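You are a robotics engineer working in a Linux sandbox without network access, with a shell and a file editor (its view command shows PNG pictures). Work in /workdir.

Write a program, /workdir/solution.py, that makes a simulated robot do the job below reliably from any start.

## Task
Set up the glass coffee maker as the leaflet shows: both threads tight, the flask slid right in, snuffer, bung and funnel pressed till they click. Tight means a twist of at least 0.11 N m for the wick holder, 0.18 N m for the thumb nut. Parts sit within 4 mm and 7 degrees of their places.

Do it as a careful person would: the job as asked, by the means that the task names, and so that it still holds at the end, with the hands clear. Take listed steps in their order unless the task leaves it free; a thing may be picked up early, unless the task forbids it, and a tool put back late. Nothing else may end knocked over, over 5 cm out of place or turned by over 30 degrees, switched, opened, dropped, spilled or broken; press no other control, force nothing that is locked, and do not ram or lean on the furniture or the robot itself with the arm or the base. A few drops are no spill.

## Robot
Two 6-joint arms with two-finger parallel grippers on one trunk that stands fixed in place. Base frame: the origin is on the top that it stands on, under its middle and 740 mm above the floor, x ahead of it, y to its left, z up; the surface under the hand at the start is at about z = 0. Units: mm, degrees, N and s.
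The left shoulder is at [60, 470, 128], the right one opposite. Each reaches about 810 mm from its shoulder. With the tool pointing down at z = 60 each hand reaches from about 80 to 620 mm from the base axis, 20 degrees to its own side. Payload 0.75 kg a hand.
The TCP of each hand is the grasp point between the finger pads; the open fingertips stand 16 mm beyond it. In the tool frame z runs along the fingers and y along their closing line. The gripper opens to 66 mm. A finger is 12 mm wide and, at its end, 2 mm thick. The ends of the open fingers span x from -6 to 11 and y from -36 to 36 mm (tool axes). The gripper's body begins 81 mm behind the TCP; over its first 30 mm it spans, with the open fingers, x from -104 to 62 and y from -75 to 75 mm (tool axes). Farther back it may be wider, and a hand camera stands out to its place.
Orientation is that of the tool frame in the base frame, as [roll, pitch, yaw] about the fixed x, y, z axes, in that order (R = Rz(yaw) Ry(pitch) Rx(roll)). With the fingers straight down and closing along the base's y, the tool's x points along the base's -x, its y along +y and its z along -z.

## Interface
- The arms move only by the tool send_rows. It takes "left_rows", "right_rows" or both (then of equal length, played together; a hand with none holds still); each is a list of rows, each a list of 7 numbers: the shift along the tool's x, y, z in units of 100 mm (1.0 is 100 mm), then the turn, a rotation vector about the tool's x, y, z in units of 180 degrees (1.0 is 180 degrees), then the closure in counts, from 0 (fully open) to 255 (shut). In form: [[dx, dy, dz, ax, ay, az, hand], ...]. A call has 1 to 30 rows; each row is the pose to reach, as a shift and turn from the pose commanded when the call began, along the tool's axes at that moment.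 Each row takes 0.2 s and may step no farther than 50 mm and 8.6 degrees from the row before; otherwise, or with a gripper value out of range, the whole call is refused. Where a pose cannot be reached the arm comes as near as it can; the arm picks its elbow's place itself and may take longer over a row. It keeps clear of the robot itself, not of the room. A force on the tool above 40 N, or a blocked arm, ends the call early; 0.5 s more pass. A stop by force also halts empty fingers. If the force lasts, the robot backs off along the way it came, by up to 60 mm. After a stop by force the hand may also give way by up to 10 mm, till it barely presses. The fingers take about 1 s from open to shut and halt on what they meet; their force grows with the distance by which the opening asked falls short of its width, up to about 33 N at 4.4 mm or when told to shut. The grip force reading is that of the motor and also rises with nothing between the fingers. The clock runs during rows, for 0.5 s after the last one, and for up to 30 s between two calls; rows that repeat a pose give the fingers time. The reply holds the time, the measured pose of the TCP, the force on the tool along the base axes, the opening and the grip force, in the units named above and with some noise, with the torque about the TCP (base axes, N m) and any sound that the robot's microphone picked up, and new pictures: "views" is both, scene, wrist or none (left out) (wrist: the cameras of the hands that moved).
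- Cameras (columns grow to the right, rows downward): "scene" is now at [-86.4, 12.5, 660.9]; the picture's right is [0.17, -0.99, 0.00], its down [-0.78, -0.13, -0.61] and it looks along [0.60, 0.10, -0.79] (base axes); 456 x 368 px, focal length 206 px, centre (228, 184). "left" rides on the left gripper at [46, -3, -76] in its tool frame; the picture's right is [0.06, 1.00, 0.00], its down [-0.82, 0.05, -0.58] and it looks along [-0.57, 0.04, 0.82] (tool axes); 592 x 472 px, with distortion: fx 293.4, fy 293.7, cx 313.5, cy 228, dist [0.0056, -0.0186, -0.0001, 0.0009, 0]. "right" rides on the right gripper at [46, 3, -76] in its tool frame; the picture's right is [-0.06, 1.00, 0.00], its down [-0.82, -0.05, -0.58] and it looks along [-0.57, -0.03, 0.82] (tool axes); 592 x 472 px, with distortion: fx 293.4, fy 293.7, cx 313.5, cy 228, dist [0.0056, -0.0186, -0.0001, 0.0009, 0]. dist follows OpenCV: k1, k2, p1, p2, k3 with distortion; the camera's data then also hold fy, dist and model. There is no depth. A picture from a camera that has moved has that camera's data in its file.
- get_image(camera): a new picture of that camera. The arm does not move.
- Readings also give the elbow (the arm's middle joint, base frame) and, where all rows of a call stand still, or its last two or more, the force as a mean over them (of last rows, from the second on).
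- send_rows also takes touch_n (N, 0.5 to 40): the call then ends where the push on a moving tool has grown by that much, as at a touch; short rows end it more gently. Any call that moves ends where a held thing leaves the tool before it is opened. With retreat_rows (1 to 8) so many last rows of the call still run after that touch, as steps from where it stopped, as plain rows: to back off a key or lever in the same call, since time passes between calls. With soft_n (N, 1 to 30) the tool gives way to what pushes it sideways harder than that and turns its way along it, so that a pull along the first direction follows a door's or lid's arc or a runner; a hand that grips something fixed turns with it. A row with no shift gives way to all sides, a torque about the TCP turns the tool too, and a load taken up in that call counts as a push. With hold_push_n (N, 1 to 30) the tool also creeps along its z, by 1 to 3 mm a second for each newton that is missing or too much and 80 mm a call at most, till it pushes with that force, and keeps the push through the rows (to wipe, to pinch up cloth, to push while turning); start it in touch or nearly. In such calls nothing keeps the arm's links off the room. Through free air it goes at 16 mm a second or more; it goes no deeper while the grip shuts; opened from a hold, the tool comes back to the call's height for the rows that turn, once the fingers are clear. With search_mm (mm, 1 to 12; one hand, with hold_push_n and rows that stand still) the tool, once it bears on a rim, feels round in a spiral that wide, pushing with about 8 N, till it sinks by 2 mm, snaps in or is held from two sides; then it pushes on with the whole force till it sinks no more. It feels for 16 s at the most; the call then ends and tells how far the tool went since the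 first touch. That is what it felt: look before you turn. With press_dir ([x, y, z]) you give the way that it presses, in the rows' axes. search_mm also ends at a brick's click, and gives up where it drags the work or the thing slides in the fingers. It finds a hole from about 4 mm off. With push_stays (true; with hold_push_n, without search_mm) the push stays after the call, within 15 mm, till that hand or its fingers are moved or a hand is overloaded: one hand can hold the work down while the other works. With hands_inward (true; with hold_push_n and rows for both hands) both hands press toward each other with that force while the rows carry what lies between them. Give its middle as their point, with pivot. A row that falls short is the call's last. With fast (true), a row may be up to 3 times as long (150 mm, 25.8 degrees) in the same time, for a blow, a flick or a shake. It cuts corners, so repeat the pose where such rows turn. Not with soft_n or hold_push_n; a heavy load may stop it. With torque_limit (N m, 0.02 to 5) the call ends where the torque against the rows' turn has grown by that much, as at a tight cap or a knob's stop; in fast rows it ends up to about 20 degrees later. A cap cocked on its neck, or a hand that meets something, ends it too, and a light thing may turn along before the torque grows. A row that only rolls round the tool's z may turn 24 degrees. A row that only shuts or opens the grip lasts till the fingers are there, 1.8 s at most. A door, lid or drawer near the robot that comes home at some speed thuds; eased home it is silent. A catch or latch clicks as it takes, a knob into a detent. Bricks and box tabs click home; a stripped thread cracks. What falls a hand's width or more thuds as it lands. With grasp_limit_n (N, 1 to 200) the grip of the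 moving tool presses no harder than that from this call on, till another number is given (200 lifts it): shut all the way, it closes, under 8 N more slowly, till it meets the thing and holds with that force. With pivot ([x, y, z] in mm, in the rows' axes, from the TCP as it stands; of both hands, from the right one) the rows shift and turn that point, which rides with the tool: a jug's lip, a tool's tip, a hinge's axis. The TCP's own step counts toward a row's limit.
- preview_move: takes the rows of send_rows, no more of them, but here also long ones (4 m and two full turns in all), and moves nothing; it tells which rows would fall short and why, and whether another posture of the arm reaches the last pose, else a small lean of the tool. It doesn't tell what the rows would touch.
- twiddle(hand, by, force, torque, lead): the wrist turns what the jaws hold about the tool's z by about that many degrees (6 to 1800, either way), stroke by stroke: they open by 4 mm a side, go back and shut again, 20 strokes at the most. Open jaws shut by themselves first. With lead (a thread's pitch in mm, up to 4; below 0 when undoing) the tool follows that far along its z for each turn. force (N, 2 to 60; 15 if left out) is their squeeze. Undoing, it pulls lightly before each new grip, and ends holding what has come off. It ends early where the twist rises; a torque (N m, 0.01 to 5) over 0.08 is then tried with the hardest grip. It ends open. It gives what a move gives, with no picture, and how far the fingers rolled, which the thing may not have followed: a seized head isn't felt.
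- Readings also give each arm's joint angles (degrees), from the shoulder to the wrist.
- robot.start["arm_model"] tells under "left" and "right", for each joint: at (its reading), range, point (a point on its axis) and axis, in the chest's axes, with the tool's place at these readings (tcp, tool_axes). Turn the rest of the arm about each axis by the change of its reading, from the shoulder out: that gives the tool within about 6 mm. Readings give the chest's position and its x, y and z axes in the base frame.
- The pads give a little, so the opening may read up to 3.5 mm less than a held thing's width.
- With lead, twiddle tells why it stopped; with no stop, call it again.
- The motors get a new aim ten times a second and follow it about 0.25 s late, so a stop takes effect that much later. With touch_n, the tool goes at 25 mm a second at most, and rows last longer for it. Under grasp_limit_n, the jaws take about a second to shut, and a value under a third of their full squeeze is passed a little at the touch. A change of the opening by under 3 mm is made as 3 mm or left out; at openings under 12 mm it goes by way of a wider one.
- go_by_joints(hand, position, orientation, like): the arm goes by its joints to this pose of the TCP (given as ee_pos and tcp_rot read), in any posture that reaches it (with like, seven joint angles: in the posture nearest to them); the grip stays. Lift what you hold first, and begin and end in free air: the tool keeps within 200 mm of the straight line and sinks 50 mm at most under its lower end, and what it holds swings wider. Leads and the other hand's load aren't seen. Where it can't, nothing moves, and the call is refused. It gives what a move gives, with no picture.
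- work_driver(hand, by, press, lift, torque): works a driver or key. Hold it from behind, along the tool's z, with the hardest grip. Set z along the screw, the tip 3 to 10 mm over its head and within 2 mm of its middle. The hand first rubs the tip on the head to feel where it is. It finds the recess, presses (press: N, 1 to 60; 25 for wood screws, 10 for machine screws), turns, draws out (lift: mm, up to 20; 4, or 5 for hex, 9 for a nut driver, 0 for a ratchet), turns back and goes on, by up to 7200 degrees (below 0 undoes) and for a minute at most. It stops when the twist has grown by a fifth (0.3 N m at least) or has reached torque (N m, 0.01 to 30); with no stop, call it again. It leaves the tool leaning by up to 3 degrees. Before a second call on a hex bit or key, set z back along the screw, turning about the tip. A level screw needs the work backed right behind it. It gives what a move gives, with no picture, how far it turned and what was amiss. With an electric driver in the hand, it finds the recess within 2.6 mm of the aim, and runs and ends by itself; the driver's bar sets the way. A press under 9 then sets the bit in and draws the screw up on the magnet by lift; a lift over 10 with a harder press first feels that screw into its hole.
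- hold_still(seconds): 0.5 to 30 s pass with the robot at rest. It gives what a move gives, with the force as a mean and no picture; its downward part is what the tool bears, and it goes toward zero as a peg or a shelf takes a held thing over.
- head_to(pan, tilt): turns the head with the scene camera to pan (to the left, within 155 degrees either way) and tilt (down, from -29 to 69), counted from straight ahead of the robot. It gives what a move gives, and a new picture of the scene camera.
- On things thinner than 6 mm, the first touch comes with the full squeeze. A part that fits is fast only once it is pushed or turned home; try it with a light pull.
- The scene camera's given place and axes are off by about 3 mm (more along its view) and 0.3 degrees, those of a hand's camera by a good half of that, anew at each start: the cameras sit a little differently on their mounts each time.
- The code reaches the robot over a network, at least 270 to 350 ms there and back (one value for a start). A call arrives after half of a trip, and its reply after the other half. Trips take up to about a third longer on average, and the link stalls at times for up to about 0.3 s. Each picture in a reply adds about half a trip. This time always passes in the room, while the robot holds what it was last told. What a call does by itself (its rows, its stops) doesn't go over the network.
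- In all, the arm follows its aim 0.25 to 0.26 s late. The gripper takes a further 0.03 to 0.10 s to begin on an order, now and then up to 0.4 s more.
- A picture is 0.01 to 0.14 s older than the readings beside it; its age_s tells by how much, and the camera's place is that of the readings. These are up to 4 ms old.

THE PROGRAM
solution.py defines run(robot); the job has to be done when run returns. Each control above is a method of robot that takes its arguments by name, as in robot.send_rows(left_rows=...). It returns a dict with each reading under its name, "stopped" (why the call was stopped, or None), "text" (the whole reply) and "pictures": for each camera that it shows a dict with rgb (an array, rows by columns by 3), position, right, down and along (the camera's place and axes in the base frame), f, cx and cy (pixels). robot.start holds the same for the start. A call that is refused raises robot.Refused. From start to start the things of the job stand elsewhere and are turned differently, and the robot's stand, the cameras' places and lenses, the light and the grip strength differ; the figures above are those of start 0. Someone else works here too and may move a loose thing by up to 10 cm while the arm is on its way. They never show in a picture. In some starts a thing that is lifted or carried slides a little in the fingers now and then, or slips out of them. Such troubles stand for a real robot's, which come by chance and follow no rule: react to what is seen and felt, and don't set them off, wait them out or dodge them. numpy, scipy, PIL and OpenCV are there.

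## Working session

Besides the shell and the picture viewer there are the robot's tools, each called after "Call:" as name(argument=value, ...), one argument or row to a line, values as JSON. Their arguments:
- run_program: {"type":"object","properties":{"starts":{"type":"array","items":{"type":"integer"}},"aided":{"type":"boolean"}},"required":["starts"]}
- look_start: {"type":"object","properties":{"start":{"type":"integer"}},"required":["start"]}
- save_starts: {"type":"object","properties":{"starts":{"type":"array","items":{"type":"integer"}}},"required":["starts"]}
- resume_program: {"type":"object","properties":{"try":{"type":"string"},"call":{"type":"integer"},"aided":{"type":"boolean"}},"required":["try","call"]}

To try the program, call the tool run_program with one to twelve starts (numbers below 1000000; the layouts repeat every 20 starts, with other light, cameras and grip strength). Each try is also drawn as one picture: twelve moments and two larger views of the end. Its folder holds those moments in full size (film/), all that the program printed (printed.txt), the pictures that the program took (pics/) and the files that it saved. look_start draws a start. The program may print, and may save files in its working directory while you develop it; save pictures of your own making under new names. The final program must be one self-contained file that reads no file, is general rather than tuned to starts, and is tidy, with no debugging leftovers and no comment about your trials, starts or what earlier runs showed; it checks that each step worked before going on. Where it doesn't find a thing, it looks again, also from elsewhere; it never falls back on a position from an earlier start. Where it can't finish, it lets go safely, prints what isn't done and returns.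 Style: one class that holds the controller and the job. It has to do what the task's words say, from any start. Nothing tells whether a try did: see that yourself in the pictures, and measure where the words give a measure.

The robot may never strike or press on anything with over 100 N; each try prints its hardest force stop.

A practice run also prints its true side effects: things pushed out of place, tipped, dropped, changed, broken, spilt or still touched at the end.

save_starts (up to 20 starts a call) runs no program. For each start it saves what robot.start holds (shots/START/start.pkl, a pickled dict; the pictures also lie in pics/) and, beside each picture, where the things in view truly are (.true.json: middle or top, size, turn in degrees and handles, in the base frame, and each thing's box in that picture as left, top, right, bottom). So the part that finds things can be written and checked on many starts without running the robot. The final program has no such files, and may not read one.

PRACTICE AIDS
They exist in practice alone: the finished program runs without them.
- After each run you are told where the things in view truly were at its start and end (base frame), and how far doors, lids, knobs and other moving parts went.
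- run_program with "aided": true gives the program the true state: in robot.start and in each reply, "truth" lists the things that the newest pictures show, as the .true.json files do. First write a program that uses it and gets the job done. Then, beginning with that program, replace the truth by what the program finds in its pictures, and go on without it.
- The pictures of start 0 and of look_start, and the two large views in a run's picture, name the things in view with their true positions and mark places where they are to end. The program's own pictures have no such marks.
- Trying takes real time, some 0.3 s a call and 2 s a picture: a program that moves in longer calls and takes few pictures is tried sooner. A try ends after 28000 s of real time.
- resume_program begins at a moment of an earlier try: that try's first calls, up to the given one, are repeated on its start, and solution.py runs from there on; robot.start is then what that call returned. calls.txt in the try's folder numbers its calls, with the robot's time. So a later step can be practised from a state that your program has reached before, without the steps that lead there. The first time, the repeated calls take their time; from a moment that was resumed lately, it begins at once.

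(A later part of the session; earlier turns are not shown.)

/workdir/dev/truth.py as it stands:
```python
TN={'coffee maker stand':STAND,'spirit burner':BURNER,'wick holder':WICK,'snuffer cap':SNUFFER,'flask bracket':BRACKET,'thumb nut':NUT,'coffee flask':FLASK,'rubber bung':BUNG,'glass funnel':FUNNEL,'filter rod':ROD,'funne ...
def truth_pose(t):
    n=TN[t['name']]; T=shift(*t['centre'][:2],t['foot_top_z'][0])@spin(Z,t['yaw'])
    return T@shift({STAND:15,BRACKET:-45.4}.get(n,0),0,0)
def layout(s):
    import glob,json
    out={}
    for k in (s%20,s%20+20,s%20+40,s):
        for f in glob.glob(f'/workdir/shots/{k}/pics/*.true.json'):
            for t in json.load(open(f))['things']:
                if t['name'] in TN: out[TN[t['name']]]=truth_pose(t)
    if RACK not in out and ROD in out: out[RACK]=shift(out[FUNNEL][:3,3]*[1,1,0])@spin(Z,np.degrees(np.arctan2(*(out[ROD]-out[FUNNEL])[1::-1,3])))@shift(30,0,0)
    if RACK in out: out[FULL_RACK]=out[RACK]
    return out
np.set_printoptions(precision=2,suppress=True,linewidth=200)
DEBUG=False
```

```bash
cd /workdir; cat src/e_world.py
```

```text
# ---------------------------------------------------------- what is where

LENS = {"left": "left camera", "right": "right camera", "scene": "scene camera"}
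FOOT = {hand: hand + " shoulder" for hand in HANDS}
SLOTS = ([(hand, kind) for hand in HANDS for kind in ("offset", "flex", "drift")]
         + [*LENS.values(), *FOOT.values(), *THINGS])
SLOT = {name: slice(6 * index, 6 * index + 6) for index, name in enumerate(SLOTS)}
PROBES = np.vstack([np.zeros(6 * len(SLOTS)), PROBE * np.eye(6 * len(SLOTS))])
JOINT_DOUBTS = {"offset": (1.2, 1.2, 1.2, 3, 3, 3), "flex": (0, 0.03, 0.03, 0.15, 0.25, 0),
                "drift": (0.07, 0.07, 0.07, 0.15, 0.15, 0.2)}
USUAL_FLEX = np.array([0, -0.03, -0.035, -0.19, -0.3, 0])
LEAFLET_HEIGHT, ELBOW_ROOM = 275, 670
ANCHORS = {STAND: ((0, 0, 6), "steel"), BURNER: ((0, 0, 20), "copper"), WICK: ((0, 0, 10), "brass"),
           SNUFFER: ((0, 0, 14), "steel"), BRACKET: ((0, 0, 14), "dark"), NUT: ((0, 0, 16), "brass"),
           FLASK: ((0, 0, 36), "glass"), BUNG: ((0, 0, 18), "red"), FUNNEL: ((0, 0, 160), "glass"),
           ROD: ((0, 0, 48), "white"), LID: ((0, 0, 10), "dark"), FULL_RACK: ((-30, 0, 150), "glass")}
SIGHT_STEPS = np.r_[1.5, 2.5, np.arange(4, 30, 2), np.arange(30, 300, 4)]


class CoffeeMakerJob:
    """Keeps track of arms and parts in one Kalman filter, moves the arms and does the job."""

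    def __init__(self, robot):
        self.robot = robot
        self.random = np.random.default_rng(0)
        self.shoulder = {hand: np.array(robot.start["arm_model"][hand]["point"][1]) + robot.start["chest position"]
                         for hand in HANDS}
        self.read_tool, self.joints, self.gap, self.order = {}, {}, {}, {}
        self.slack = {hand: np.zeros(6) for hand in HANDS}
        self.opening = {hand: WIDEST for hand in HANDS}
        self.parent, self.base, self.wood = {}, {}, {}
        self.table = None
        self.leaflet = half_planes([(x, y) for x in (-400, 800) for y in (-340, 340)])  # till it is found: anywhere
        self.daring = 0
        self.bias = np.zeros(6 * len(SLOTS))
        self.doubt = np.zeros((len(self.bias),) * 2)
        self.read(robot.start)
        for hand in HANDS:
            self.resync(hand)
            self.put(FOOT[hand], None, shift(self.shoulder[hand]), (2, 2, 2, 0.15, 0.15, 0))
            self.put(LENS[hand], hand, inv(self.read_tool[hand]) @ lens_pose(robot.start["pictures"][hand]),
                     (1.8, 1.8, 2.5, 0.18, 0.18, 0.18))
            self.bias[SLOT[hand, "flex"]] = USUAL_FLEX
            for kind, doubts in JOINT_DOUBTS.items():
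                self.doubt[SLOT[hand, kind], SLOT[hand, kind]] = np.diag(np.square(doubts))
        self.aim_head(robot.start["pictures"]["scene"])

    # ------------------------------------------------------------- filter

    def put(self, name, parent, pose, doubts):
        """Place a thing anew, with these standard deviations along and about its own axes."""
        self.parent[name], self.base[name] = parent, pose
        self.doubt[SLOT[name]] = self.doubt[:, SLOT[name]] = 0
        self.loosen(name, doubts)

    def loosen(self, name, doubts, frame=np.eye(4)):
        """Allow that a thing has moved, along and about the axes of a frame that is given in its own."""
        self.doubt[SLOT[name], SLOT[name]] += scatter(doubts, frame)

    def forget_drift(self, hand, turned):
        """What is known of an arm's small local errors fades as it moves."""
        slot, kept = SLOT[hand, "drift"], np.exp(-np.abs(turned * JOINT_EFFORT).sum() / 50)
        self.bias[slot] *= kept
        self.doubt[slot] *= kept
        self.doubt[:, slot] *= kept
        self.doubt[slot, slot] += (1 - kept ** 2) * np.diag(np.square(JOINT_DOUBTS["drift"]))

    def true_links(self, hand, joints, errors=PROBES[0]):
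        offset, flex, drift = ((self.bias + errors)[..., SLOT[hand, kind]] for kind in JOINT_DOUBTS)
        frames = links(np.zeros(3), joints + offset + drift + flex * own_weight(joints))
        return self.pose(FOOT[hand], errors)[..., None, :, :] @ frames

    def tool_at(self, hand, joints):
        return self.true_links(hand, joints)[..., 6, :, :]

    def solve(self, hand, pose):
        """The joint readings at which the tool truly has a pose."""
        offset, flex, drift = (self.bias[SLOT[hand, kind]] for kind in JOINT_DOUBTS)
        joints = inverse(np.zeros(3), inv(self.base[FOOT[hand]]) @ pose) - offset - drift
        return joints - flex * own_weight(joints)

    def pose(self, name, errors=PROBES[0]):
        if name is None:
            return np.eye(4)
        if name in HANDS:
            return self.true_links(name, self.joints[name], errors)[..., 6, :, :]
        own = self.base[name] if errors.ndim == 1 else self.base[name] @ nudge(errors[:, SLOT[name]])
        return self.pose(self.parent[name], errors) @ own

    def within(self, frame, name):
        return inv(self.pose(frame)) @ self.pose(name)

    def relation(self, frame, name, errors=0):
        """A thing's pose in a frame, and how that varies with all that is in doubt."""
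        poses = inv(self.pose(frame, PROBES + errors)) @ self.pose(name, PROBES + errors)
        return poses[0], six_of(inv(poses[0]) @ poses[1:]).T / PROBE

    def attach(self, name, parent):
        """From now on a thing moves with another."""
        self.base[name], slope = self.relation(parent, name)
        self.parent[name] = parent
        self.doubt[SLOT[name]] = slope @ self.doubt
        self.doubt[:, SLOT[name]] = self.doubt @ slope.T

    def learn(self, frame, name, pose, weight, pull=np.zeros(6), noise=np.zeros((6, 6))):
        """Take in that a thing has about this pose in a frame; weight and pull are those of the measurement's cost."""
        errors = 0 * self.bias
        for _ in range(3):
            expected, slope = self.relation(frame, name, errors)
            gain = self.doubt @ slope.T @ inv(np.eye(6) + weight @ (slope @ self.doubt @ slope.T + noise))
            errors = gain @ (pull + weight @ (six_of(inv(expected) @ pose) + slope @ errors))
        self.doubt -= gain @ weight @ slope @ self.doubt
        self.doubt = (self.doubt + self.doubt.T) / 2
        self.bias += errors
        for thing in self.base:
            self.base[thing] = self.base[thing] @ nudge(errors[SLOT[thing]])
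            self.bias[SLOT[thing]] = 0

    def held(self, hand):
        return next((name for name in THINGS if self.parent.get(name) == hand), None)

    def family(self, name):
        """A part and all that sits on it."""
        return [name] + [member for child in THINGS if self.parent.get(child) == name for member in self.family(child)]

    # ------------------------------------------------------------- seeing

    def aim_head(self, picture):
        self.put(LENS["scene"], None, lens_pose(picture), (3, 3, 5, 0.3, 0.3, 0.3))

    def view(self, camera, picture=None):
        """A picture, with the robot marked in it and the colour of the table's wood."""
        view = view_of(LENS[camera], picture or self.robot.get_image(camera=camera)["pictures"][camera])
        into = inv(self.pose(view.camera))
        pieces, balls = [], [FIXED_BALLS]
        for hand in HANDS:
            pieces += list(carry(into @ self.pose(hand), finger_slices(self.gap[hand])))
            balls += [np.column_stack(self.limbs(hand, self.joints[hand]))] * (hand != camera)
        balls = np.vstack(balls)
        cover_with(view, pieces, np.c_[carry(into, balls[:, :3]), balls[:, 3]], 2 if camera == "scene" else 4)
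        points = plan_points().reshape(-1, 3)
        points = points[beyond(self.table, points) < 0 if self.table else norm(points - [150, 0, 0]) < 300]
        cells, shown = cells_of(view, carry(into, points))
        hues = view.hues[cells][shown]
        woody = hues[(hues[:, 1] > 0.08) & (hues[:, 1] < 0.35) & (hues[:, 2] > 0.22)]
        if len(woody) > max(300, len(hues) / 3) or not self.wood:
            self.wood[camera] = np.median(woody, 0)
        view.wood = self.wood.get(camera, self.wood.get("scene"))
        return view

    def model(self, view, name, pose, others=(), count=400):
        """The edges and the painted spots of a thing that a camera sees when the thing has this pose before it."""
        eye = inv(pose)[:3, 3]
        step = max(2.5 * norm(eye - HULLS[name]).min() / view.focal[0], 0.8)
        points, normals = contour(SHAPES[name], eye, min(step, GIRTH[name] / 3))
        spots, outward, paints = skin(name, 4)
        front = np.flatnonzero((outward * unit(eye - spots)).sum(1) > 0.3)
        opaque = [[body for body in shape if body.paint != "glass"] for shape in (SHAPES[name], *others)]

        def in_sight(points, most):
            pixels = project(view, carry(pose, points))
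            chosen = np.flatnonzero((np.abs(pixels - view.centre) < np.add(view.centre, 60)).all(1))
            chosen = self.random.permutation(chosen)[:2 * most]
            ways = eye - points[chosen]
            rays = points[chosen, None] + unit(ways)[:, None] * np.minimum(SIGHT_STEPS, norm(ways)[:, None])[..., None]
            free = np.ones(len(chosen), bool)
            for shape in opaque:
                free[free] = distance_to(shape, rays[free]).min(1) > -0.5
            return chosen[free][:most]

        edges, painted = in_sight(points, count), front[in_sight(spots[front], 20 + count // 5)]
        return SimpleNamespace(points=points[edges], normals=normals[edges], spots=spots[painted],
                               paints=paints[painted])

    def sight(self, view, name):
        """Find a thing in a picture near where it is thought to be, and learn from that; true if it is there."""
        prior, slope = self.relation(view.camera, name)
        others = [placed(SHAPES[other], self.within(name, other)) for other in THINGS if other in self.parent
                  and other != name and norm(self.within(name, other)[:3, 3]) < BULK[name] + BULK[other] + 80]
        model = self.model(view, name, prior, others)
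        if cells_of(view, carry(prior, model.points))[1].sum() < 16:
            return False
        middle = model.points.mean(0)
        ray, size = middle - inv(prior)[:3, 3], np.sqrt(np.mean(norm(model.points - middle) ** 2))
        slip = 0.12 + 0.15 * norm(ray) / view.focal[0]
        noise = scatter(slip * np.array([1, 1, norm(ray) / size, 80 / size, 80 / size, 60 / size]), facing(middle, ray))
        spread = slope @ self.doubt @ slope.T + noise
        pose = search(view, model, prior, spread, self.random)
        model = self.model(view, name, pose, others)
        fit = snap(view, model, pose, prior, spread)
        self.last = fit, model, evidence(view, model, fit.pose[None])[0], prior, spread
        if fit.shown < 16 or fit.fit < 0.4:
            return False
        self.learn(view.camera, name, fit.pose, fit.weight, fit.pull, noise)
        return True

    def look(self, camera, names):
        """Take a picture and sight things in it, in this order; gives those that are there."""
        view = self.view(camera)
        return [name for name in names if name in self.parent and self.sight(view, name)]

    def survey_table(self, view):
        """Find the table's front and back edge, square to the robot, and the leaflet, the one big thing on it."""
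        points = plan_points()
        cells, shown = cells_of(view, carry(inv(self.pose(view.camera)), points))
        light, red, yellow = np.moveaxis((view.hues - view.wood)[cells], -1, 0)
        pale = shown & (yellow + 0.15 * np.clip(light, -0.7, 0.3) < -0.19)
        wood, xs = shown & ~pale, points[0, :, 0]
        seen = wood.sum(0) > 30
        tones = np.interp(xs, xs[seen], np.ma.median(np.ma.array(light - 2 * red, mask=~wood), 0)[seen])
        steps = np.convolve(np.pad(tones, 8, "edge"), np.sign(np.arange(-8, 9)) / 8, "valid")
        edges = [xs[(sense * steps * beside).argmax()] if (sense * steps * beside).max() > 0.2 else end
                 for sense, beside, end in ((-1, xs < -30, xs[0]), (1, xs > 250, xs[-1]))]
        self.table = half_planes([(x, y) for x in edges for y in points[[0, -1], 0, 1]])
        pale = np.uint8(pale & (beyond(self.table, points) < -10))
        pales, woods = (cv2.blur(np.float32(mask), (29, 29)) for mask in (pale, wood))
        near = cv2.dilate(np.uint8((pales > 0.2) & (pales > 5 * woods)), np.ones((37, 37)))
        big = cv2.morphologyEx(pale & near, cv2.MORPH_OPEN, np.ones((6, 6)))
        self.leaflet = half_planes(points[big > 0][:, :2]) if big.any() else None

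    def candidates(self, view, name, rests=(np.eye(4),)):
        """The likeliest places of a thing on the table, each with its evidence."""
        into = inv(self.pose(view.camera))
        pitch = np.clip(GIRTH[name] / 5, 2.5, 6)
        grid = plan_points(pitch).reshape(-1, 3)
        grid = grid[beyond(self.table, grid) < 0]
        grid = grid[beyond(self.leaflet, grid) > 10] if self.leaflet else grid
        anchor, paint = ANCHORS[name]
        telling = cv2.GaussianBlur(likeness(view, paint), (0, 0), 0.8)
        poses = []
        for rest in rests:
            turns = spin(Z, np.arange(0, 360, 10 if name in ANGULAR or lean_of(rest) % 180 > 1 else 360)) @ rest
            cells, shown = cells_of(view, carry(into, grid + moved(rest, anchor) * UP))
            likely = grid[shown & (telling[cells] > 0.08)]
            likely = self.random.permutation(likely)[:60000 // len(turns)]
            poses += [shift(likely - moved(turn, anchor) * [1, 1, 0]) @ turn for turn in turns]
        poses = np.vstack(poses)
        eyes = inv(into @ poses)[:, :3, 3]
        aspects = np.unique(np.round(unit(eyes) * 3), axis=0, return_inverse=True)[1].ravel()
        scores, found = np.zeros(len(poses)), []
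        for aspect in set(aspects):
            own = np.flatnonzero(aspects == aspect)
            model = self.model(view, name, into @ poses[own[norm(eyes[own] - eyes[own].mean(0)).argmin()]], count=50)
            scores[own] = np.concatenate([evidence(view, model, into @ poses[own[first:first + 2000]])
                                          for first in range(0, len(own), 2000)])
        while len(found) < 8 and scores.max(initial=0) > 0:
            pose = poses[scores.argmax()]
            alike = np.abs(poses[:, :3, :3] - pose[:3, :3]).max((1, 2)) < 0.3
            scores[alike & (norm(moved(poses, anchor) - moved(pose, anchor)) < 0.2 * GIRTH[name] + 12)] = 0
            found.append(self.judge(view, name, pose, pitch))
        return found

    def judge(self, view, name, pose, doubt):
        """The evidence for a thing that lies on the table near a pose, and its best pose there."""
        camera, frame = self.pose(view.camera), inv(pose) @ shift(pose[:3, 3])
        yaw = 6 if name in ANGULAR or lean_of(pose) % 180 > 1 else 0
        prior, spread = inv(camera) @ pose, scatter([doubt, doubt, 0, 0, 0, yaw], frame)
        model = self.model(view, name, prior, count=200)
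        if len(model.points) < 8:
            return -np.inf, pose
        best = snap(view, model, search(view, model, prior, spread, self.random), prior, spread).pose
        return evidence(view, model, best[None])[0], camera @ best

    def blot(self, view, name):
        """Let the patch of a picture that a known thing explains count for nothing else."""
        pixels = project(view, carry(self.within(view.camera, name), SKINS[name])).round().astype(int)
        size = int(5 * view.focal[0] / norm(self.within(view.camera, name)[:3, 3])) // 2 + 1
        for pixel in pixels[(np.abs(pixels) < 1000).all(1)]:
            cv2.circle(view.cover, pixel.tolist(), size, 0, -1)

    def find(self, view, names):
        """Place those of some things that a picture shows on the table, the surest first."""
        for known in THINGS:
            if known in self.parent:
                self.blot(view, known)
        finds = [(score, name, pose) for name in names for score, pose in self.candidates(view, name)]
        while finds:
            score, name, pose = max(finds, key=lambda find: find[0])
            if score < 6:
                return
            if name == FULL_RACK:
                self.put(RACK, None, pose, (7, 7, 0.3, 0.2, 0.2, 5))
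                for part, seat in IN_RACK.items():
                    self.put(part, RACK, seat, (1, 1, 0.5, 0.7, 0.7, 0))
            else:
                self.put(name, None, pose, (7, 7, 0.3, 0.2, 0.2, 4 * (name in ANGULAR)))
            for known in self.family(RACK if name == FULL_RACK else name):
                self.blot(view, known)
            finds = [(self.judge(view, other, at, 1)[0] if norm((at - pose)[:2, 3]) < 250 else score, other, at)
                     for score, other, at in finds if other != name and score > 6]
```

```bash
cd /workdir; cat src/f_motion.py src/g_survey.py; cat dev/harness.py dev/m1.py
```

```text
    # ------------------------------------------------------------- moving

    def read(self, reply):
        self.reply = reply
        for hand in HANDS:
            pose = shift(reply[hand + "_ee_pos"])
            pose[:3, :3] = Rotation.from_euler("xyz", reply[hand + "_tcp_rot"], degrees=True).as_matrix()
            joints = inverse(self.shoulder[hand], pose)
            self.forget_drift(hand, joints - self.joints.get(hand, joints))
            self.read_tool[hand], self.joints[hand], self.gap[hand] = pose, joints, reply[hand + "_finger_gap"]

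    def resync(self, hand):
        """Take the arm to be at rest and unloaded, so that its reading tells its order."""
        self.order[hand] = self.joints[hand] + self.slack[hand] - SAG * own_weight(self.joints[hand])

    def send(self, hand, orders, **options):
        """Play joint orders as rows; true if they ran to their end."""
        ends = np.vstack([self.order[hand], orders])
        tools = links(self.shoulder[hand], ends)[:, 6]
        steps = six_of(inv(tools[:-1]) @ tools[1:])
        counts = np.maximum(norm(steps[:, :3]) / 42, norm(steps[:, 3:]) / 7.5).astype(int) + 1
        orders = np.vstack([np.linspace(a, b, count + 1)[1:] for a, b, count in zip(ends, ends[1:], counts)])
        closure = round(255 * (1 - self.opening[hand] / WIDEST))
        for first in range(0, len(orders), 30):
            batch = np.vstack([self.order[hand], orders[first:first + 30]])
            poses = links(self.shoulder[hand], batch)[:, 6]
            steps = six_of(inv(poses[0]) @ poses[1:]) / np.repeat([100, 180], 3)
            self.read(self.robot.send_rows(**{hand + "_rows": [[*step, closure] for step in steps.tolist()]}, **options))
            self.order[hand] = batch[-1]
            if self.reply["stopped"] or "out of reach" in self.reply["text"]:
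                self.slack[hand] = np.zeros(6)
                self.resync(hand)
                return False
        return True

    def orders_for(self, hand, path):
        """The orders that make the joints' readings follow a path despite friction and sag."""
        at, orders = self.joints[hand], []
        for joints in path:
            moving = np.abs(joints - at) > 0.04
            self.slack[hand] = np.where(moving, FRICTION * np.sign(joints - at), self.slack[hand])
            at = np.where(moving, joints, at)
            orders.append(at + self.slack[hand])
        return np.array(orders) - SAG * own_weight(path)

    def drive(self, hand, path):
        """Follow a path of joint readings through free air."""
        orders = self.orders_for(hand, path)
        arrived = self.send(hand, np.vstack([orders, orders[-1]]))
        self.resync(hand)
        if not arrived:
            raise RuntimeError(f"the {hand} arm was stopped: {self.reply['stopped'] or 'out of reach'}")

    def glide(self, hand, goal, step=8.0):
        """Go straight to a pose."""
        self.drive(hand, self.solve(hand, line(self.pose(hand), goal, step, 3)))

    def settle(self, hand, goal, onward, tip=PAD[:3, 3], within=0.6):
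        """Bring a point of the tool onto its line, each joint arriving the way it will go on, so friction is taken up."""
        target = self.solve(hand, goal)
        sense = np.where(self.solve(hand, shift(10 * onward) @ goal) >= target, 1, -1)
        for _ in range(5):
            miss = moved(goal, tip) - moved(self.pose(hand), tip)
            slack_wrong = self.slack[hand] * sense <= 0
            if norm(np.cross(miss, onward)) < within and abs(miss @ onward) < 2 * within and not slack_wrong.any():
                break
            back = sense * (0.15 + FRICTION / 2) * (slack_wrong | ((target - self.joints[hand]) * sense < 0.04))
            self.drive(hand, target - np.outer([1, 1, 0.6, 0.25, 0], back))
            within *= 1.15

    def bearing(self, hand, joints, force, tip=PAD[:3, 3]):
        """What to add to the joints' orders so that a point of the tool exerts a force."""
        frames = self.true_links(hand, joints)
        return COMPLIANCE * joint_torques(frames, moved(frames[..., 6, :, :], tip), force)

    def follow(self, hand, way):
        """Go along a charted way, slowly at both ends."""
        dense = np.vstack([way[:1]] + [np.linspace(a, b, 41)[1:] for a, b in zip(way, way[1:])])
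        tools = unchart(self.shoulder[hand], dense)
        path, steps = self.solve(hand, tools), six_of(inv(tools[:-1]) @ tools[1:])
        effort = np.max([norm(steps[:, :3]) / 30, norm(steps[:, 3:]) / 6, np.abs(np.diff(path, axis=0)).max(1) / 7], 0)
        gone = np.r_[0, np.cumsum(effort + 1e-9)]
        count = int(gone[-1]) + 4
        pace = np.minimum(np.minimum(np.arange(1, count + 1) / 2, np.arange(count, 0, -1) / 4), 1)
        marks = np.cumsum(pace) / pace.sum() * gone[-1]
        self.drive(hand, np.stack([np.interp(marks, gone, angles) for angles in path.T], -1))

    def route(self, hand, goal, margin=18.0):
        """Charted corners of a short, clear way to a pose, or None: trees grow from both ends till they meet."""
        shoulder = self.shoulder[hand]
        ends = np.array([chart(shoulder, self.pose(hand)), chart(shoulder, goal)])

        def rooms(charted):
            joints = self.solve(hand, unchart(shoulder, charted))
            return np.minimum(self.clearance(hand, joints).min(1), margin + 4 * joint_room(joints))

        at_ends = rooms(ends)

        def clear(starts, stops):
            """The margin may dwindle toward an end that lies close to something."""
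            verdicts = np.ones(len(starts), bool)
            for spacing in (70, 10):
                legs = [np.linspace(a, b, int(norm((b - a) * CHART_SCALE) / spacing) + 3)
                        for a, b in zip(starts[verdicts], stops[verdicts])]
                if legs:
                    path = np.vstack(legs)
                    needed = (at_ends[:, None] - 1 + 0.15 * cdist(ends * CHART_SCALE, path * CHART_SCALE)).min(0)
                    verdicts[verdicts] = np.logical_and.reduceat(rooms(path) >= np.minimum(margin, needed),
                                                                 np.cumsum([0] + [len(leg) for leg in legs[:-1]]))
            return verdicts

        trees, tried = ([ends[:1]], [ends[1:]]), set()
        for attempt in range(14):
            tips = [np.array([way[-1] for way in tree]) for tree in trees]
            lengths = [np.array([norm(np.diff(way, axis=0) * CHART_SCALE).sum() for way in tree]) for tree in trees]
            cost = cdist(tips[0] * CHART_SCALE, tips[1] * CHART_SCALE) + lengths[0][:, None] + lengths[1]
            cost *= self.random.uniform(1, 1 + attempt / 8, cost.shape)
            pairs = [pair for pair in zip(*np.unravel_index(cost.argsort(None), cost.shape)) if pair not in tried][:24]
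            tried.update(pairs)
            first, second = np.array(pairs, int).reshape(-1, 2).T
            for index in np.flatnonzero(clear(tips[0][first], tips[1][second])):
                way, kept = np.vstack([trees[0][first[index]], trees[1][second[index]][::-1]]), [0]
                while kept[-1] < len(way) - 1:
                    later = np.arange(kept[-1] + 1, len(way))
                    kept.append(later[clear(way[[kept[-1]] * len(later)], way[later])].max(initial=later[0]))
                return way[kept]
            for tree, own, others in zip(trees, tips, tips[::-1]):
                roots = self.random.integers(len(tree), size=16)
                shoots = own[roots] + ((self.random.normal(size=(16, 6)) * [6, 50, 50, 15, 0, 0] + [0, 0, 90, 0, 0, 0])
                                       * self.random.uniform(0, 1.4, (16, 1)))
                shoots += (self.random.choice(others, 16) - shoots) * self.random.uniform(0, 1, (16, 6)) ** 4
                if not self.held(hand) or attempt > 6:
                    shoots[:, 5] += self.random.normal(size=16) * 15
                tree += [np.vstack([tree[root], shoot])
                         for root, shoot, fine in zip(roots, shoots, clear(own[roots], shoots)) if fine]
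        return None

    def limbs(self, hand, joints, riders=np.zeros((0, 4))):
        """Centres and radii of balls that cover an arm and its hand, and of those that ride on the tool."""
        frames, balls = self.true_links(hand, joints), np.vstack([HAND_BALLS, riders])
        arm = np.stack([moved(frames[..., link, :, :], centre) for link, centre, _ in ARM_BALLS], -2)
        return (np.concatenate([arm, carry(frames[..., 6, :, :], balls[:, :3])], -2),
                np.r_[[radius for _, _, radius in ARM_BALLS], balls[:, 3]])

    def riders(self, hand, gap=None, ignore=()):
        """Balls that cover the fingers and what they hold."""
        load = [carry(self.within(hand, name), HULLS[name]) for name in self.family(hand)[1:] if name not in ignore]
        return np.vstack([finger_balls(self.gap[hand] if gap is None else gap)]
                         + [np.c_[points, np.ones(len(points))] for points in load])

    def clearance(self, hand, joints, riders=None, ignore=(), partner=True):
        """For each posture and ball of an arm, its room from anything else; the bulky balls keep more."""
        centres, radii = self.limbs(hand, joints, self.riders(hand) if riders is None else riders)
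        arm, bulk = len(ARM_BALLS), len(ARM_BALLS) + len(HAND_BALLS)
        radii = radii + np.select([np.arange(len(radii)) < arm, np.arange(len(radii)) < bulk], [8, 2])
        room = np.minimum(centres[..., 2], ELBOW_ROOM - np.abs(centres[..., 1])) - radii
        things = [(SHAPES[name], self.pose(name), BULK[name], 0) for name in THINGS
                  if name in self.parent and name not in (*ignore, *self.family(hand))]
        things += [(TRUNK, np.eye(4), 700, 0)]
        things += [(ARM_BASE, shift(self.shoulder[side] * [1, 1, 0]), 200, arm * (side == hand)) for side in HANDS]
        for solids, pose, size, first in things:
            near = norm(centres - pose[:3, 3]) < size + radii + 30
            near[:, :first] = False
            gaps = distance_to(solids, carry(inv(pose), centres[near])) - radii[np.nonzero(near)[1]]
            room[near] = np.minimum(room[near], gaps)
        if self.leaflet:
            room = np.minimum(room, np.maximum(beyond(self.leaflet, centres), centres[..., 2] - LEAFLET_HEIGHT)
                              - radii - 10)
        own = norm(centres[:, arm:bulk, None] - centres[:, None, :arm - 6:2]) - radii[:arm - 6:2]
        room[:, arm:bulk] = np.minimum(room[:, arm:bulk], own.min(-1) - radii[arm:bulk] + 10)
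        if partner:
            others, sizes = self.limbs(OTHER[hand], self.joints[OTHER[hand]], finger_balls(self.gap[OTHER[hand]]))
            near = norm(centres[..., None, :] - others[[6, 14, arm + 3]]).min(-1) < 280
            apart = (cdist(centres[near], others) - sizes).min(-1) - radii[np.nonzero(near)[1]] - 8
            room[near] = np.minimum(room[near], apart)
        return room

    def trouble(self, hand, poses, **surroundings):
        """For each row of tool poses, how near its worst one comes to a joint's end or to anything else."""
        joints = self.solve(hand, poses)
        slack = joint_room(joints).min(1)
        costs = np.where(slack > 0, 15 * np.exp(-np.abs(slack) / 3), np.inf)
        for first in range(0, (slack > 0).sum(), 50):
            rows = np.flatnonzero(slack > 0)[first:first + 50]
            room = self.clearance(hand, joints[rows].reshape(-1, 6), **surroundings).reshape(len(rows), -1)
            costs[rows] += np.where(room.min(1) > 0, np.sqrt((3000 * np.exp(-np.abs(room) / 2.5)).sum(1)), np.inf)
        return costs

    def go_to_best(self, hand, poses, costs):
        """Travel to the cheapest of some poses that a way leads to; gives its index."""
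        costs = costs + self.random.normal(size=len(costs)) * self.daring
        for _ in range(4):
            best = costs.argmin()
            if costs[best] == np.inf:
                break
            way = self.route(hand, poses[best])
            if way is not None:
                self.follow(hand, way)
                return best
            costs[norm(six_of(inv(poses[best]) @ poses) * [1, 1, 1, 3, 3, 3]) < 90] = np.inf
        raise RuntimeError(f"no clear way for the {hand} arm")

    # ---------------------------------------------------------- searching

    def park(self, hand):
        """Raise a hand over its own side of the table."""
        inward = -np.sign(self.shoulder[hand][1])
        poses = unchart(self.shoulder[hand], np.array([(inward * azimuth, radius, 280, 0, 0, 20)
                                                       for azimuth in (10, 30) for radius in (330, 400)]))
        if norm(self.pose(hand)[:3, 3] - poses[0, :3, 3]) > 40:
            self.go_to_best(hand, poses, self.trouble(hand, poses[:, None]) + np.arange(len(poses)))

    def hand_for(self, point):
        return "left" if point[1] > 0 else "right"

    def peer(self, hand, point, distance, heading=None):
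        """Bring a hand's camera to look down at a point from about this far."""
        headings, tilts, backs = np.mgrid[-180:180:15, -30:31:15, 0:161:40].reshape(3, -1)
        poses = hand_pose(point, headings, tilts) @ shift(np.outer(distance - 80 + backs, [0.25, 0, -1]))
        turned = norm((self.solve(hand, poses) - self.joints[hand]) * JOINT_EFFORT)
        wanted = turned if heading is None else np.abs(wrap(headings - heading))
        self.go_to_best(hand, poses, self.trouble(hand, poses[:, None]) + backs / 8 + np.abs(tilts + 15) / 10 + wanted / 20)

    def overview(self):
        """A picture of the whole table, with the hands out of the way."""
        for hand in HANDS:
            self.park(hand)
        return self.view("scene")

    def begin(self):
        self.read(self.robot.head_to(pan=0, tilt=66))
        self.aim_head(self.reply["pictures"]["scene"])
        view = self.overview()
        self.survey_table(view)
        self.find(view, (STAND, LID, FLASK, BUNG, BURNER, BRACKET))
        self.find(view, (FULL_RACK,))


import pickle, time, os, copy, traceback, resource
exec(open('/workdir/dev/truth.py').read())
KEYS=('parent','base','bias','doubt','joints','gap','opening','table','leaflet','wood','read_tool','order','slack','shoulder')
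class Dev(CoffeeMakerJob):
    def __init__(self,robot):
        self.truth={}; self.calls=0; self.nlook=0; self.t0=time.time(); self.file=open('looks.pkl','wb'); self.tag=''
        CoffeeMakerJob.__init__(self,robot)
    def take(self,r):
        for t in r.get('truth',[]):
            if t['name'] in TN: self.truth[TN[t['name']]]=t
    def read(self,r):
        CoffeeMakerJob.read(self,r); self.take(r)
        odd=[l for l in r['text'].split('\n') if l and not l.startswith(('left_','right_','clock','chest','head','truth','left joints','right joints','taken'))]
        if odd and self.calls: print('   ~',r['clock'],*[o[:200] for o in odd],flush=True)
        self.calls+=1
    def state(self): return copy.deepcopy({k:getattr(self,k) for k in KEYS})
    def view(self,camera,picture=None):
        r=self.robot.get_image(camera=camera); self.calls+=1; self.take(r); p=r['pictures'][camera]; self.nlook+=1
        pickle.dump(dict(camera=camera,picture={**p,'rgb':cv2.imencode('.png',p['rgb'])[1]},state=self.state(),truth=r.get('truth'),tag=self.tag,call=self.calls-1),self.file); self.file.flush()
        print(f"  look {self.nlook-1} {camera} call {self.calls-1} t{self.reply['clock']:.0f} wall {time.time()-self.t0:.0f}",flush=True)
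        return CoffeeMakerJob.view(self,camera,p)
    def err(self,n):
        t=self.truth.get(n)
        if t is None: return ''
        c=moved(self.pose(n),(SKINS[n].min(0)+SKINS[n].max(0))/2*[n in ANGULAR,0,1])
        return f"err{(c-t['centre']).round(1)} tilt {lean_of(self.pose(n)):.1f}/{t['tilt']}"+(f" yaw {wrap(heading_of(self.pose(n))-t['yaw']):.1f}" if n in ANGULAR else '')
    def sight(self,view,name):
        self.last=None; ok=CoffeeMakerJob.sight(self,view,name)
        if self.last:
            f,m,e,prior,spread=self.last; d=six_of(inv(prior)@f.pose)
            print(f"    {name:13s}{'ok' if ok else 'NO'} n{f.shown} fit{f.fit:.2f} ev{e:.0f} chi{d@np.linalg.solve(spread,d):.0f} d{norm(f.pose[:3,3]):.0f} mv{d.round(1)}",self.err(name),flush=True)
        return ok

def run(robot):
    j=Dev(robot); print('pid',os.getpid(),time.time())
    try:
        j.begin(); print({n:j.err(n) for n in THINGS if n in j.parent})
        big=[STAND,LID,BUNG,BURNER,FLASK,BRACKET]
        for h in HANDS:
            S=j.pose(STAND)[:3,3]
            j.peer(h,S,300); j.look(h,big)
            for n in ((RACK,LID,BUNG) if j.hand_for(j.pose(FLASK)[:3,3])==h else (WICK,SNUFFER,NUT)):
                if n in j.truth:
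                    j.peer(h,np.array(j.truth[n]['centre'])*[1,1,.5],260); j.look(h,big)
            j.peer(h,S,200,heading=heading_of(j.pose(h))+180+100); j.look(h,big)
            for g in (40,20,0):
                j.opening[h]=g; j.send(h,j.order[h][None]); j.look(h,big)
            j.opening[h]=66; j.park(h); print(h,j.bias[SLOT[h,'offset']],np.sqrt(np.diag(j.doubt)[SLOT[h,'offset']]))
    except Exception: traceback.print_exc()
    print('end',time.time(),time.process_time(),resource.getrusage(0).ru_maxrss)
```

```bash
cd /workdir; cat dev/truth.py dev/fake.py dev/off.py dev/tsurvey.py dev/t8.py dev/show.py dev/t7.py
```

```text
TN={'coffee maker stand':STAND,'spirit burner':BURNER,'wick holder':WICK,'snuffer cap':SNUFFER,'flask bracket':BRACKET,'thumb nut':NUT,'coffee flask':FLASK,'rubber bung':BUNG,'glass funnel':FUNNEL,'filter rod':ROD,'funnel lid':LID,'funnel holder':RACK,'leaflet':'leaflet'}
def truth_pose(t):
    n=TN[t['name']]; T=shift(*t['centre'][:2],t['foot_top_z'][0])@spin(Z,t['yaw'])
    return T@shift({STAND:15,BRACKET:-45.4}.get(n,0),0,0)
def layout(s):
    import glob,json
    out={}
    for k in (s%20,s%20+20,s%20+40,s):
        for f in glob.glob(f'/workdir/shots/{k}/pics/*.true.json'):
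            for t in json.load(open(f))['things']:
                if t['name'] in TN: out[TN[t['name']]]=truth_pose(t)
    if RACK not in out and ROD in out: out[RACK]=shift(out[FUNNEL][:3,3]*[1,1,0])@spin(Z,np.degrees(np.arctan2(*(out[ROD]-out[FUNNEL])[1::-1,3])))@shift(30,0,0)
    if RACK in out: out[FULL_RACK]=out[RACK]
    return out
np.set_printoptions(precision=2,suppress=True,linewidth=200)
DEBUG=False
class Kin:
    """perfect kinematic robot, no pictures but the start's"""
    def __init__(s,k):
        s.start=pickle.load(open(f'shots/{k}/start.pkl','rb')); s.r=dict(s.start); s.r['stopped']=None; s.r['text']=''; s.rows=0; s.calls=0; s.width={}
        s.sh={'left':np.array([60.,470,128]),'right':np.array([60.,-470,128])}; s.q={}; s.cmd={}
        for h in HANDS:
            T=shift(s.r[h+'_ee_pos']); T[:3,:3]=Rotation.from_euler('xyz',s.r[h+'_tcp_rot'],degrees=True).as_matrix()
            s.q[h]=inverse(s.sh[h],T); s.cmd[h]=links(s.sh[h],s.q[h]-SAG*own_weight(s.q[h]))[6]
    def send_rows(s,**a):
        s.calls+=1
        for h in HANDS:
            if h+'_rows' in a:
                R=np.array(a[h+'_rows']); s.rows+=len(R); T=s.cmd[h]@nudge(R[:,:6]*np.repeat([100,180],3)); s.cmd[h]=T[-1]
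                for q in inverse(s.sh[h],T):
                    q=q+SAG*own_weight(q+SAG*own_weight(q)); assert np.abs(q-s.q[h]).max()<25,(q,s.q[h]); s.q[h]=np.clip(s.q[h],q-FRICTION,q+FRICTION)
                T=links(s.sh[h],s.q[h])[6]; s.r[h+'_ee_pos']=T[:3,3]; s.r[h+'_tcp_rot']=Rotation.from_matrix(T[:3,:3]).as_euler('xyz',degrees=True); s.r[h+'_finger_gap']=max(66*(1-R[-1,6]/255),s.width.get(h,0))
        s.r['clock']=s.rows*.2+s.calls*.85
        return dict(s.r)
    def head_to(s,**a): return dict(s.r)
    def get_image(s,camera): return s.start
exec(open('dev/tsurvey.py').read())
import copy
def looks(run):
    f=open(f'runs/{run}/looks.pkl','rb'); out=[]
    while True:
        try: out.append(pickle.load(f))
        except (EOFError,pickle.UnpicklingError): return out
def restore(l,j=None):
    if j is None: j=CoffeeMakerJob(Fake(1)); j.__dict__.update(copy.deepcopy(l['state']))
    else:
        for h in HANDS: j.forget_drift(h,l['state']['joints'][h]-j.joints[h])
        for k in ('joints','gap'): setattr(j,k,copy.deepcopy(l['state'][k]))
    p={**l['picture'],'rgb':cv2.imdecode(l['picture']['rgb'],1)}
    return j,j.view(l['camera'],p),np.ascontiguousarray(p['rgb'][...,::-1])
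import sys,pickle,time,json,glob; sys.path.insert(0,'dev')
src=''.join(open(f'src/{f}.py').read() for f in sorted(f[4:-3] for f in glob.glob('src/[a-y]_*.py')))
exec(src); exec(open('dev/truth.py').read())
from show import mosaic
class Fake:
    def __init__(s,k): s.start=pickle.load(open(f'shots/{k}/start.pkl','rb'))
def draw(j,v,im,k,names=None,col=(0,255,0),off=(0,0)):
    for n in names or [n for n in SHAPES if n in j.parent]:
        T=j.within(v.camera,n); m=j.model(v,n,T,count=900)
        for u in project(v,carry(T,m.points)): cv2.circle(im,tuple(((u+.5-off)*k).astype(int)),1,col,-1)
exec(open('dev/tsurvey.py').read())
if len(sys.argv)>1: FINGERTIP_LINES=eval(sys.argv[1])
R={h:[] for h in HANDS}; M={h:[] for h in HANDS}; ims=[]; F=[]
for s in range(60):
    f=Fake(s); j=CoffeeMakerJob(f)
    for h in HANDS:
        v=view_of(LENS[h],f.start['pictures'][h]); prior,slope=j.relation(LENS[h],h); spread=slope@j.doubt@slope.T
        m=fingertip_model(inv(prior)[:3,3]); fit=snap(v,m,search(v,m,prior,spread,j.random),prior,spread)
        P=carry(fit.pose,m.points); N=m.normals@fit.pose[:3,:3].T; off,c=find_edges(v,project(v,P),unit(N[:,:2]),4)
        mv=six_of(inv(prior)@fit.pose); F.append(fit.fit)
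        R[h].append(np.where(c>.05,off*P[:,2]*norm(N[:,:2])/v.focal[0],np.nan)); M[h].append(mv)
        if s<3:
            im=f.start['pictures'][h]['rgb'][120:230,180:450,::-1]; im=cv2.resize((255*(im/255.)**.5).astype(np.uint8),None,fx=3,fy=3,interpolation=cv2.INTER_CUBIC)
            for u in project(v,P): cv2.circle(im,tuple(((u+.5-[180,120])*3).astype(int)),1,(0,255,0),-1)
            ims.append(im)
for h in HANDS:
    print(h,'mean',np.mean(M[h],0),'sd',np.std(M[h],0)); print(np.nanmedian(R[h],0).reshape(16,6)[::3].T)
print(np.percentile(F,[0,10,50,90])); mosaic(ims,2)
import sys,pickle,cv2,numpy as np
def mosaic(ims,n,out='pics/a.png'):
    H=max(i.shape[0] for i in ims); W=max(i.shape[1] for i in ims)
    ims=[cv2.copyMakeBorder(np.ascontiguousarray(i),0,H-i.shape[0],0,W-i.shape[1],0) for i in ims]
    ims+=[np.zeros_like(ims[0])]*(-len(ims)%n)
    cv2.imwrite(out,np.vstack([np.hstack(ims[k:k+n]) for k in range(0,len(ims),n)]))
if __name__=='__main__':
    L=pickle.load(open(sys.argv[1]+'/log.pkl','rb')); ims=[]
    for i,r in enumerate(L):
        if r.get('tag') and r['pictures']:
            for c,p in r['pictures'].items():
                im=np.ascontiguousarray(p['rgb'][::-1,::-1,::-1]); cv2.putText(im,f"{i} {r['tag']}",(150,460),0,0.7,(0,255,255),2); ims.append(im[150:,100:460])
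    print(len(ims)); mosaic(ims,6)
exec(open('dev/tsurvey.py').read()); exec(open('dev/fake.py').read())
for s in range(40):
    t0=time.time(); r=Kin(s); j=CoffeeMakerJob(r)
    for h in HANDS: j.park(h)
    print(s,[chart(j.shoulder[h],j.pose(h))[:2].round().tolist() for h in HANDS],r.rows,round(time.time()-t0,1),end=' | ')
```

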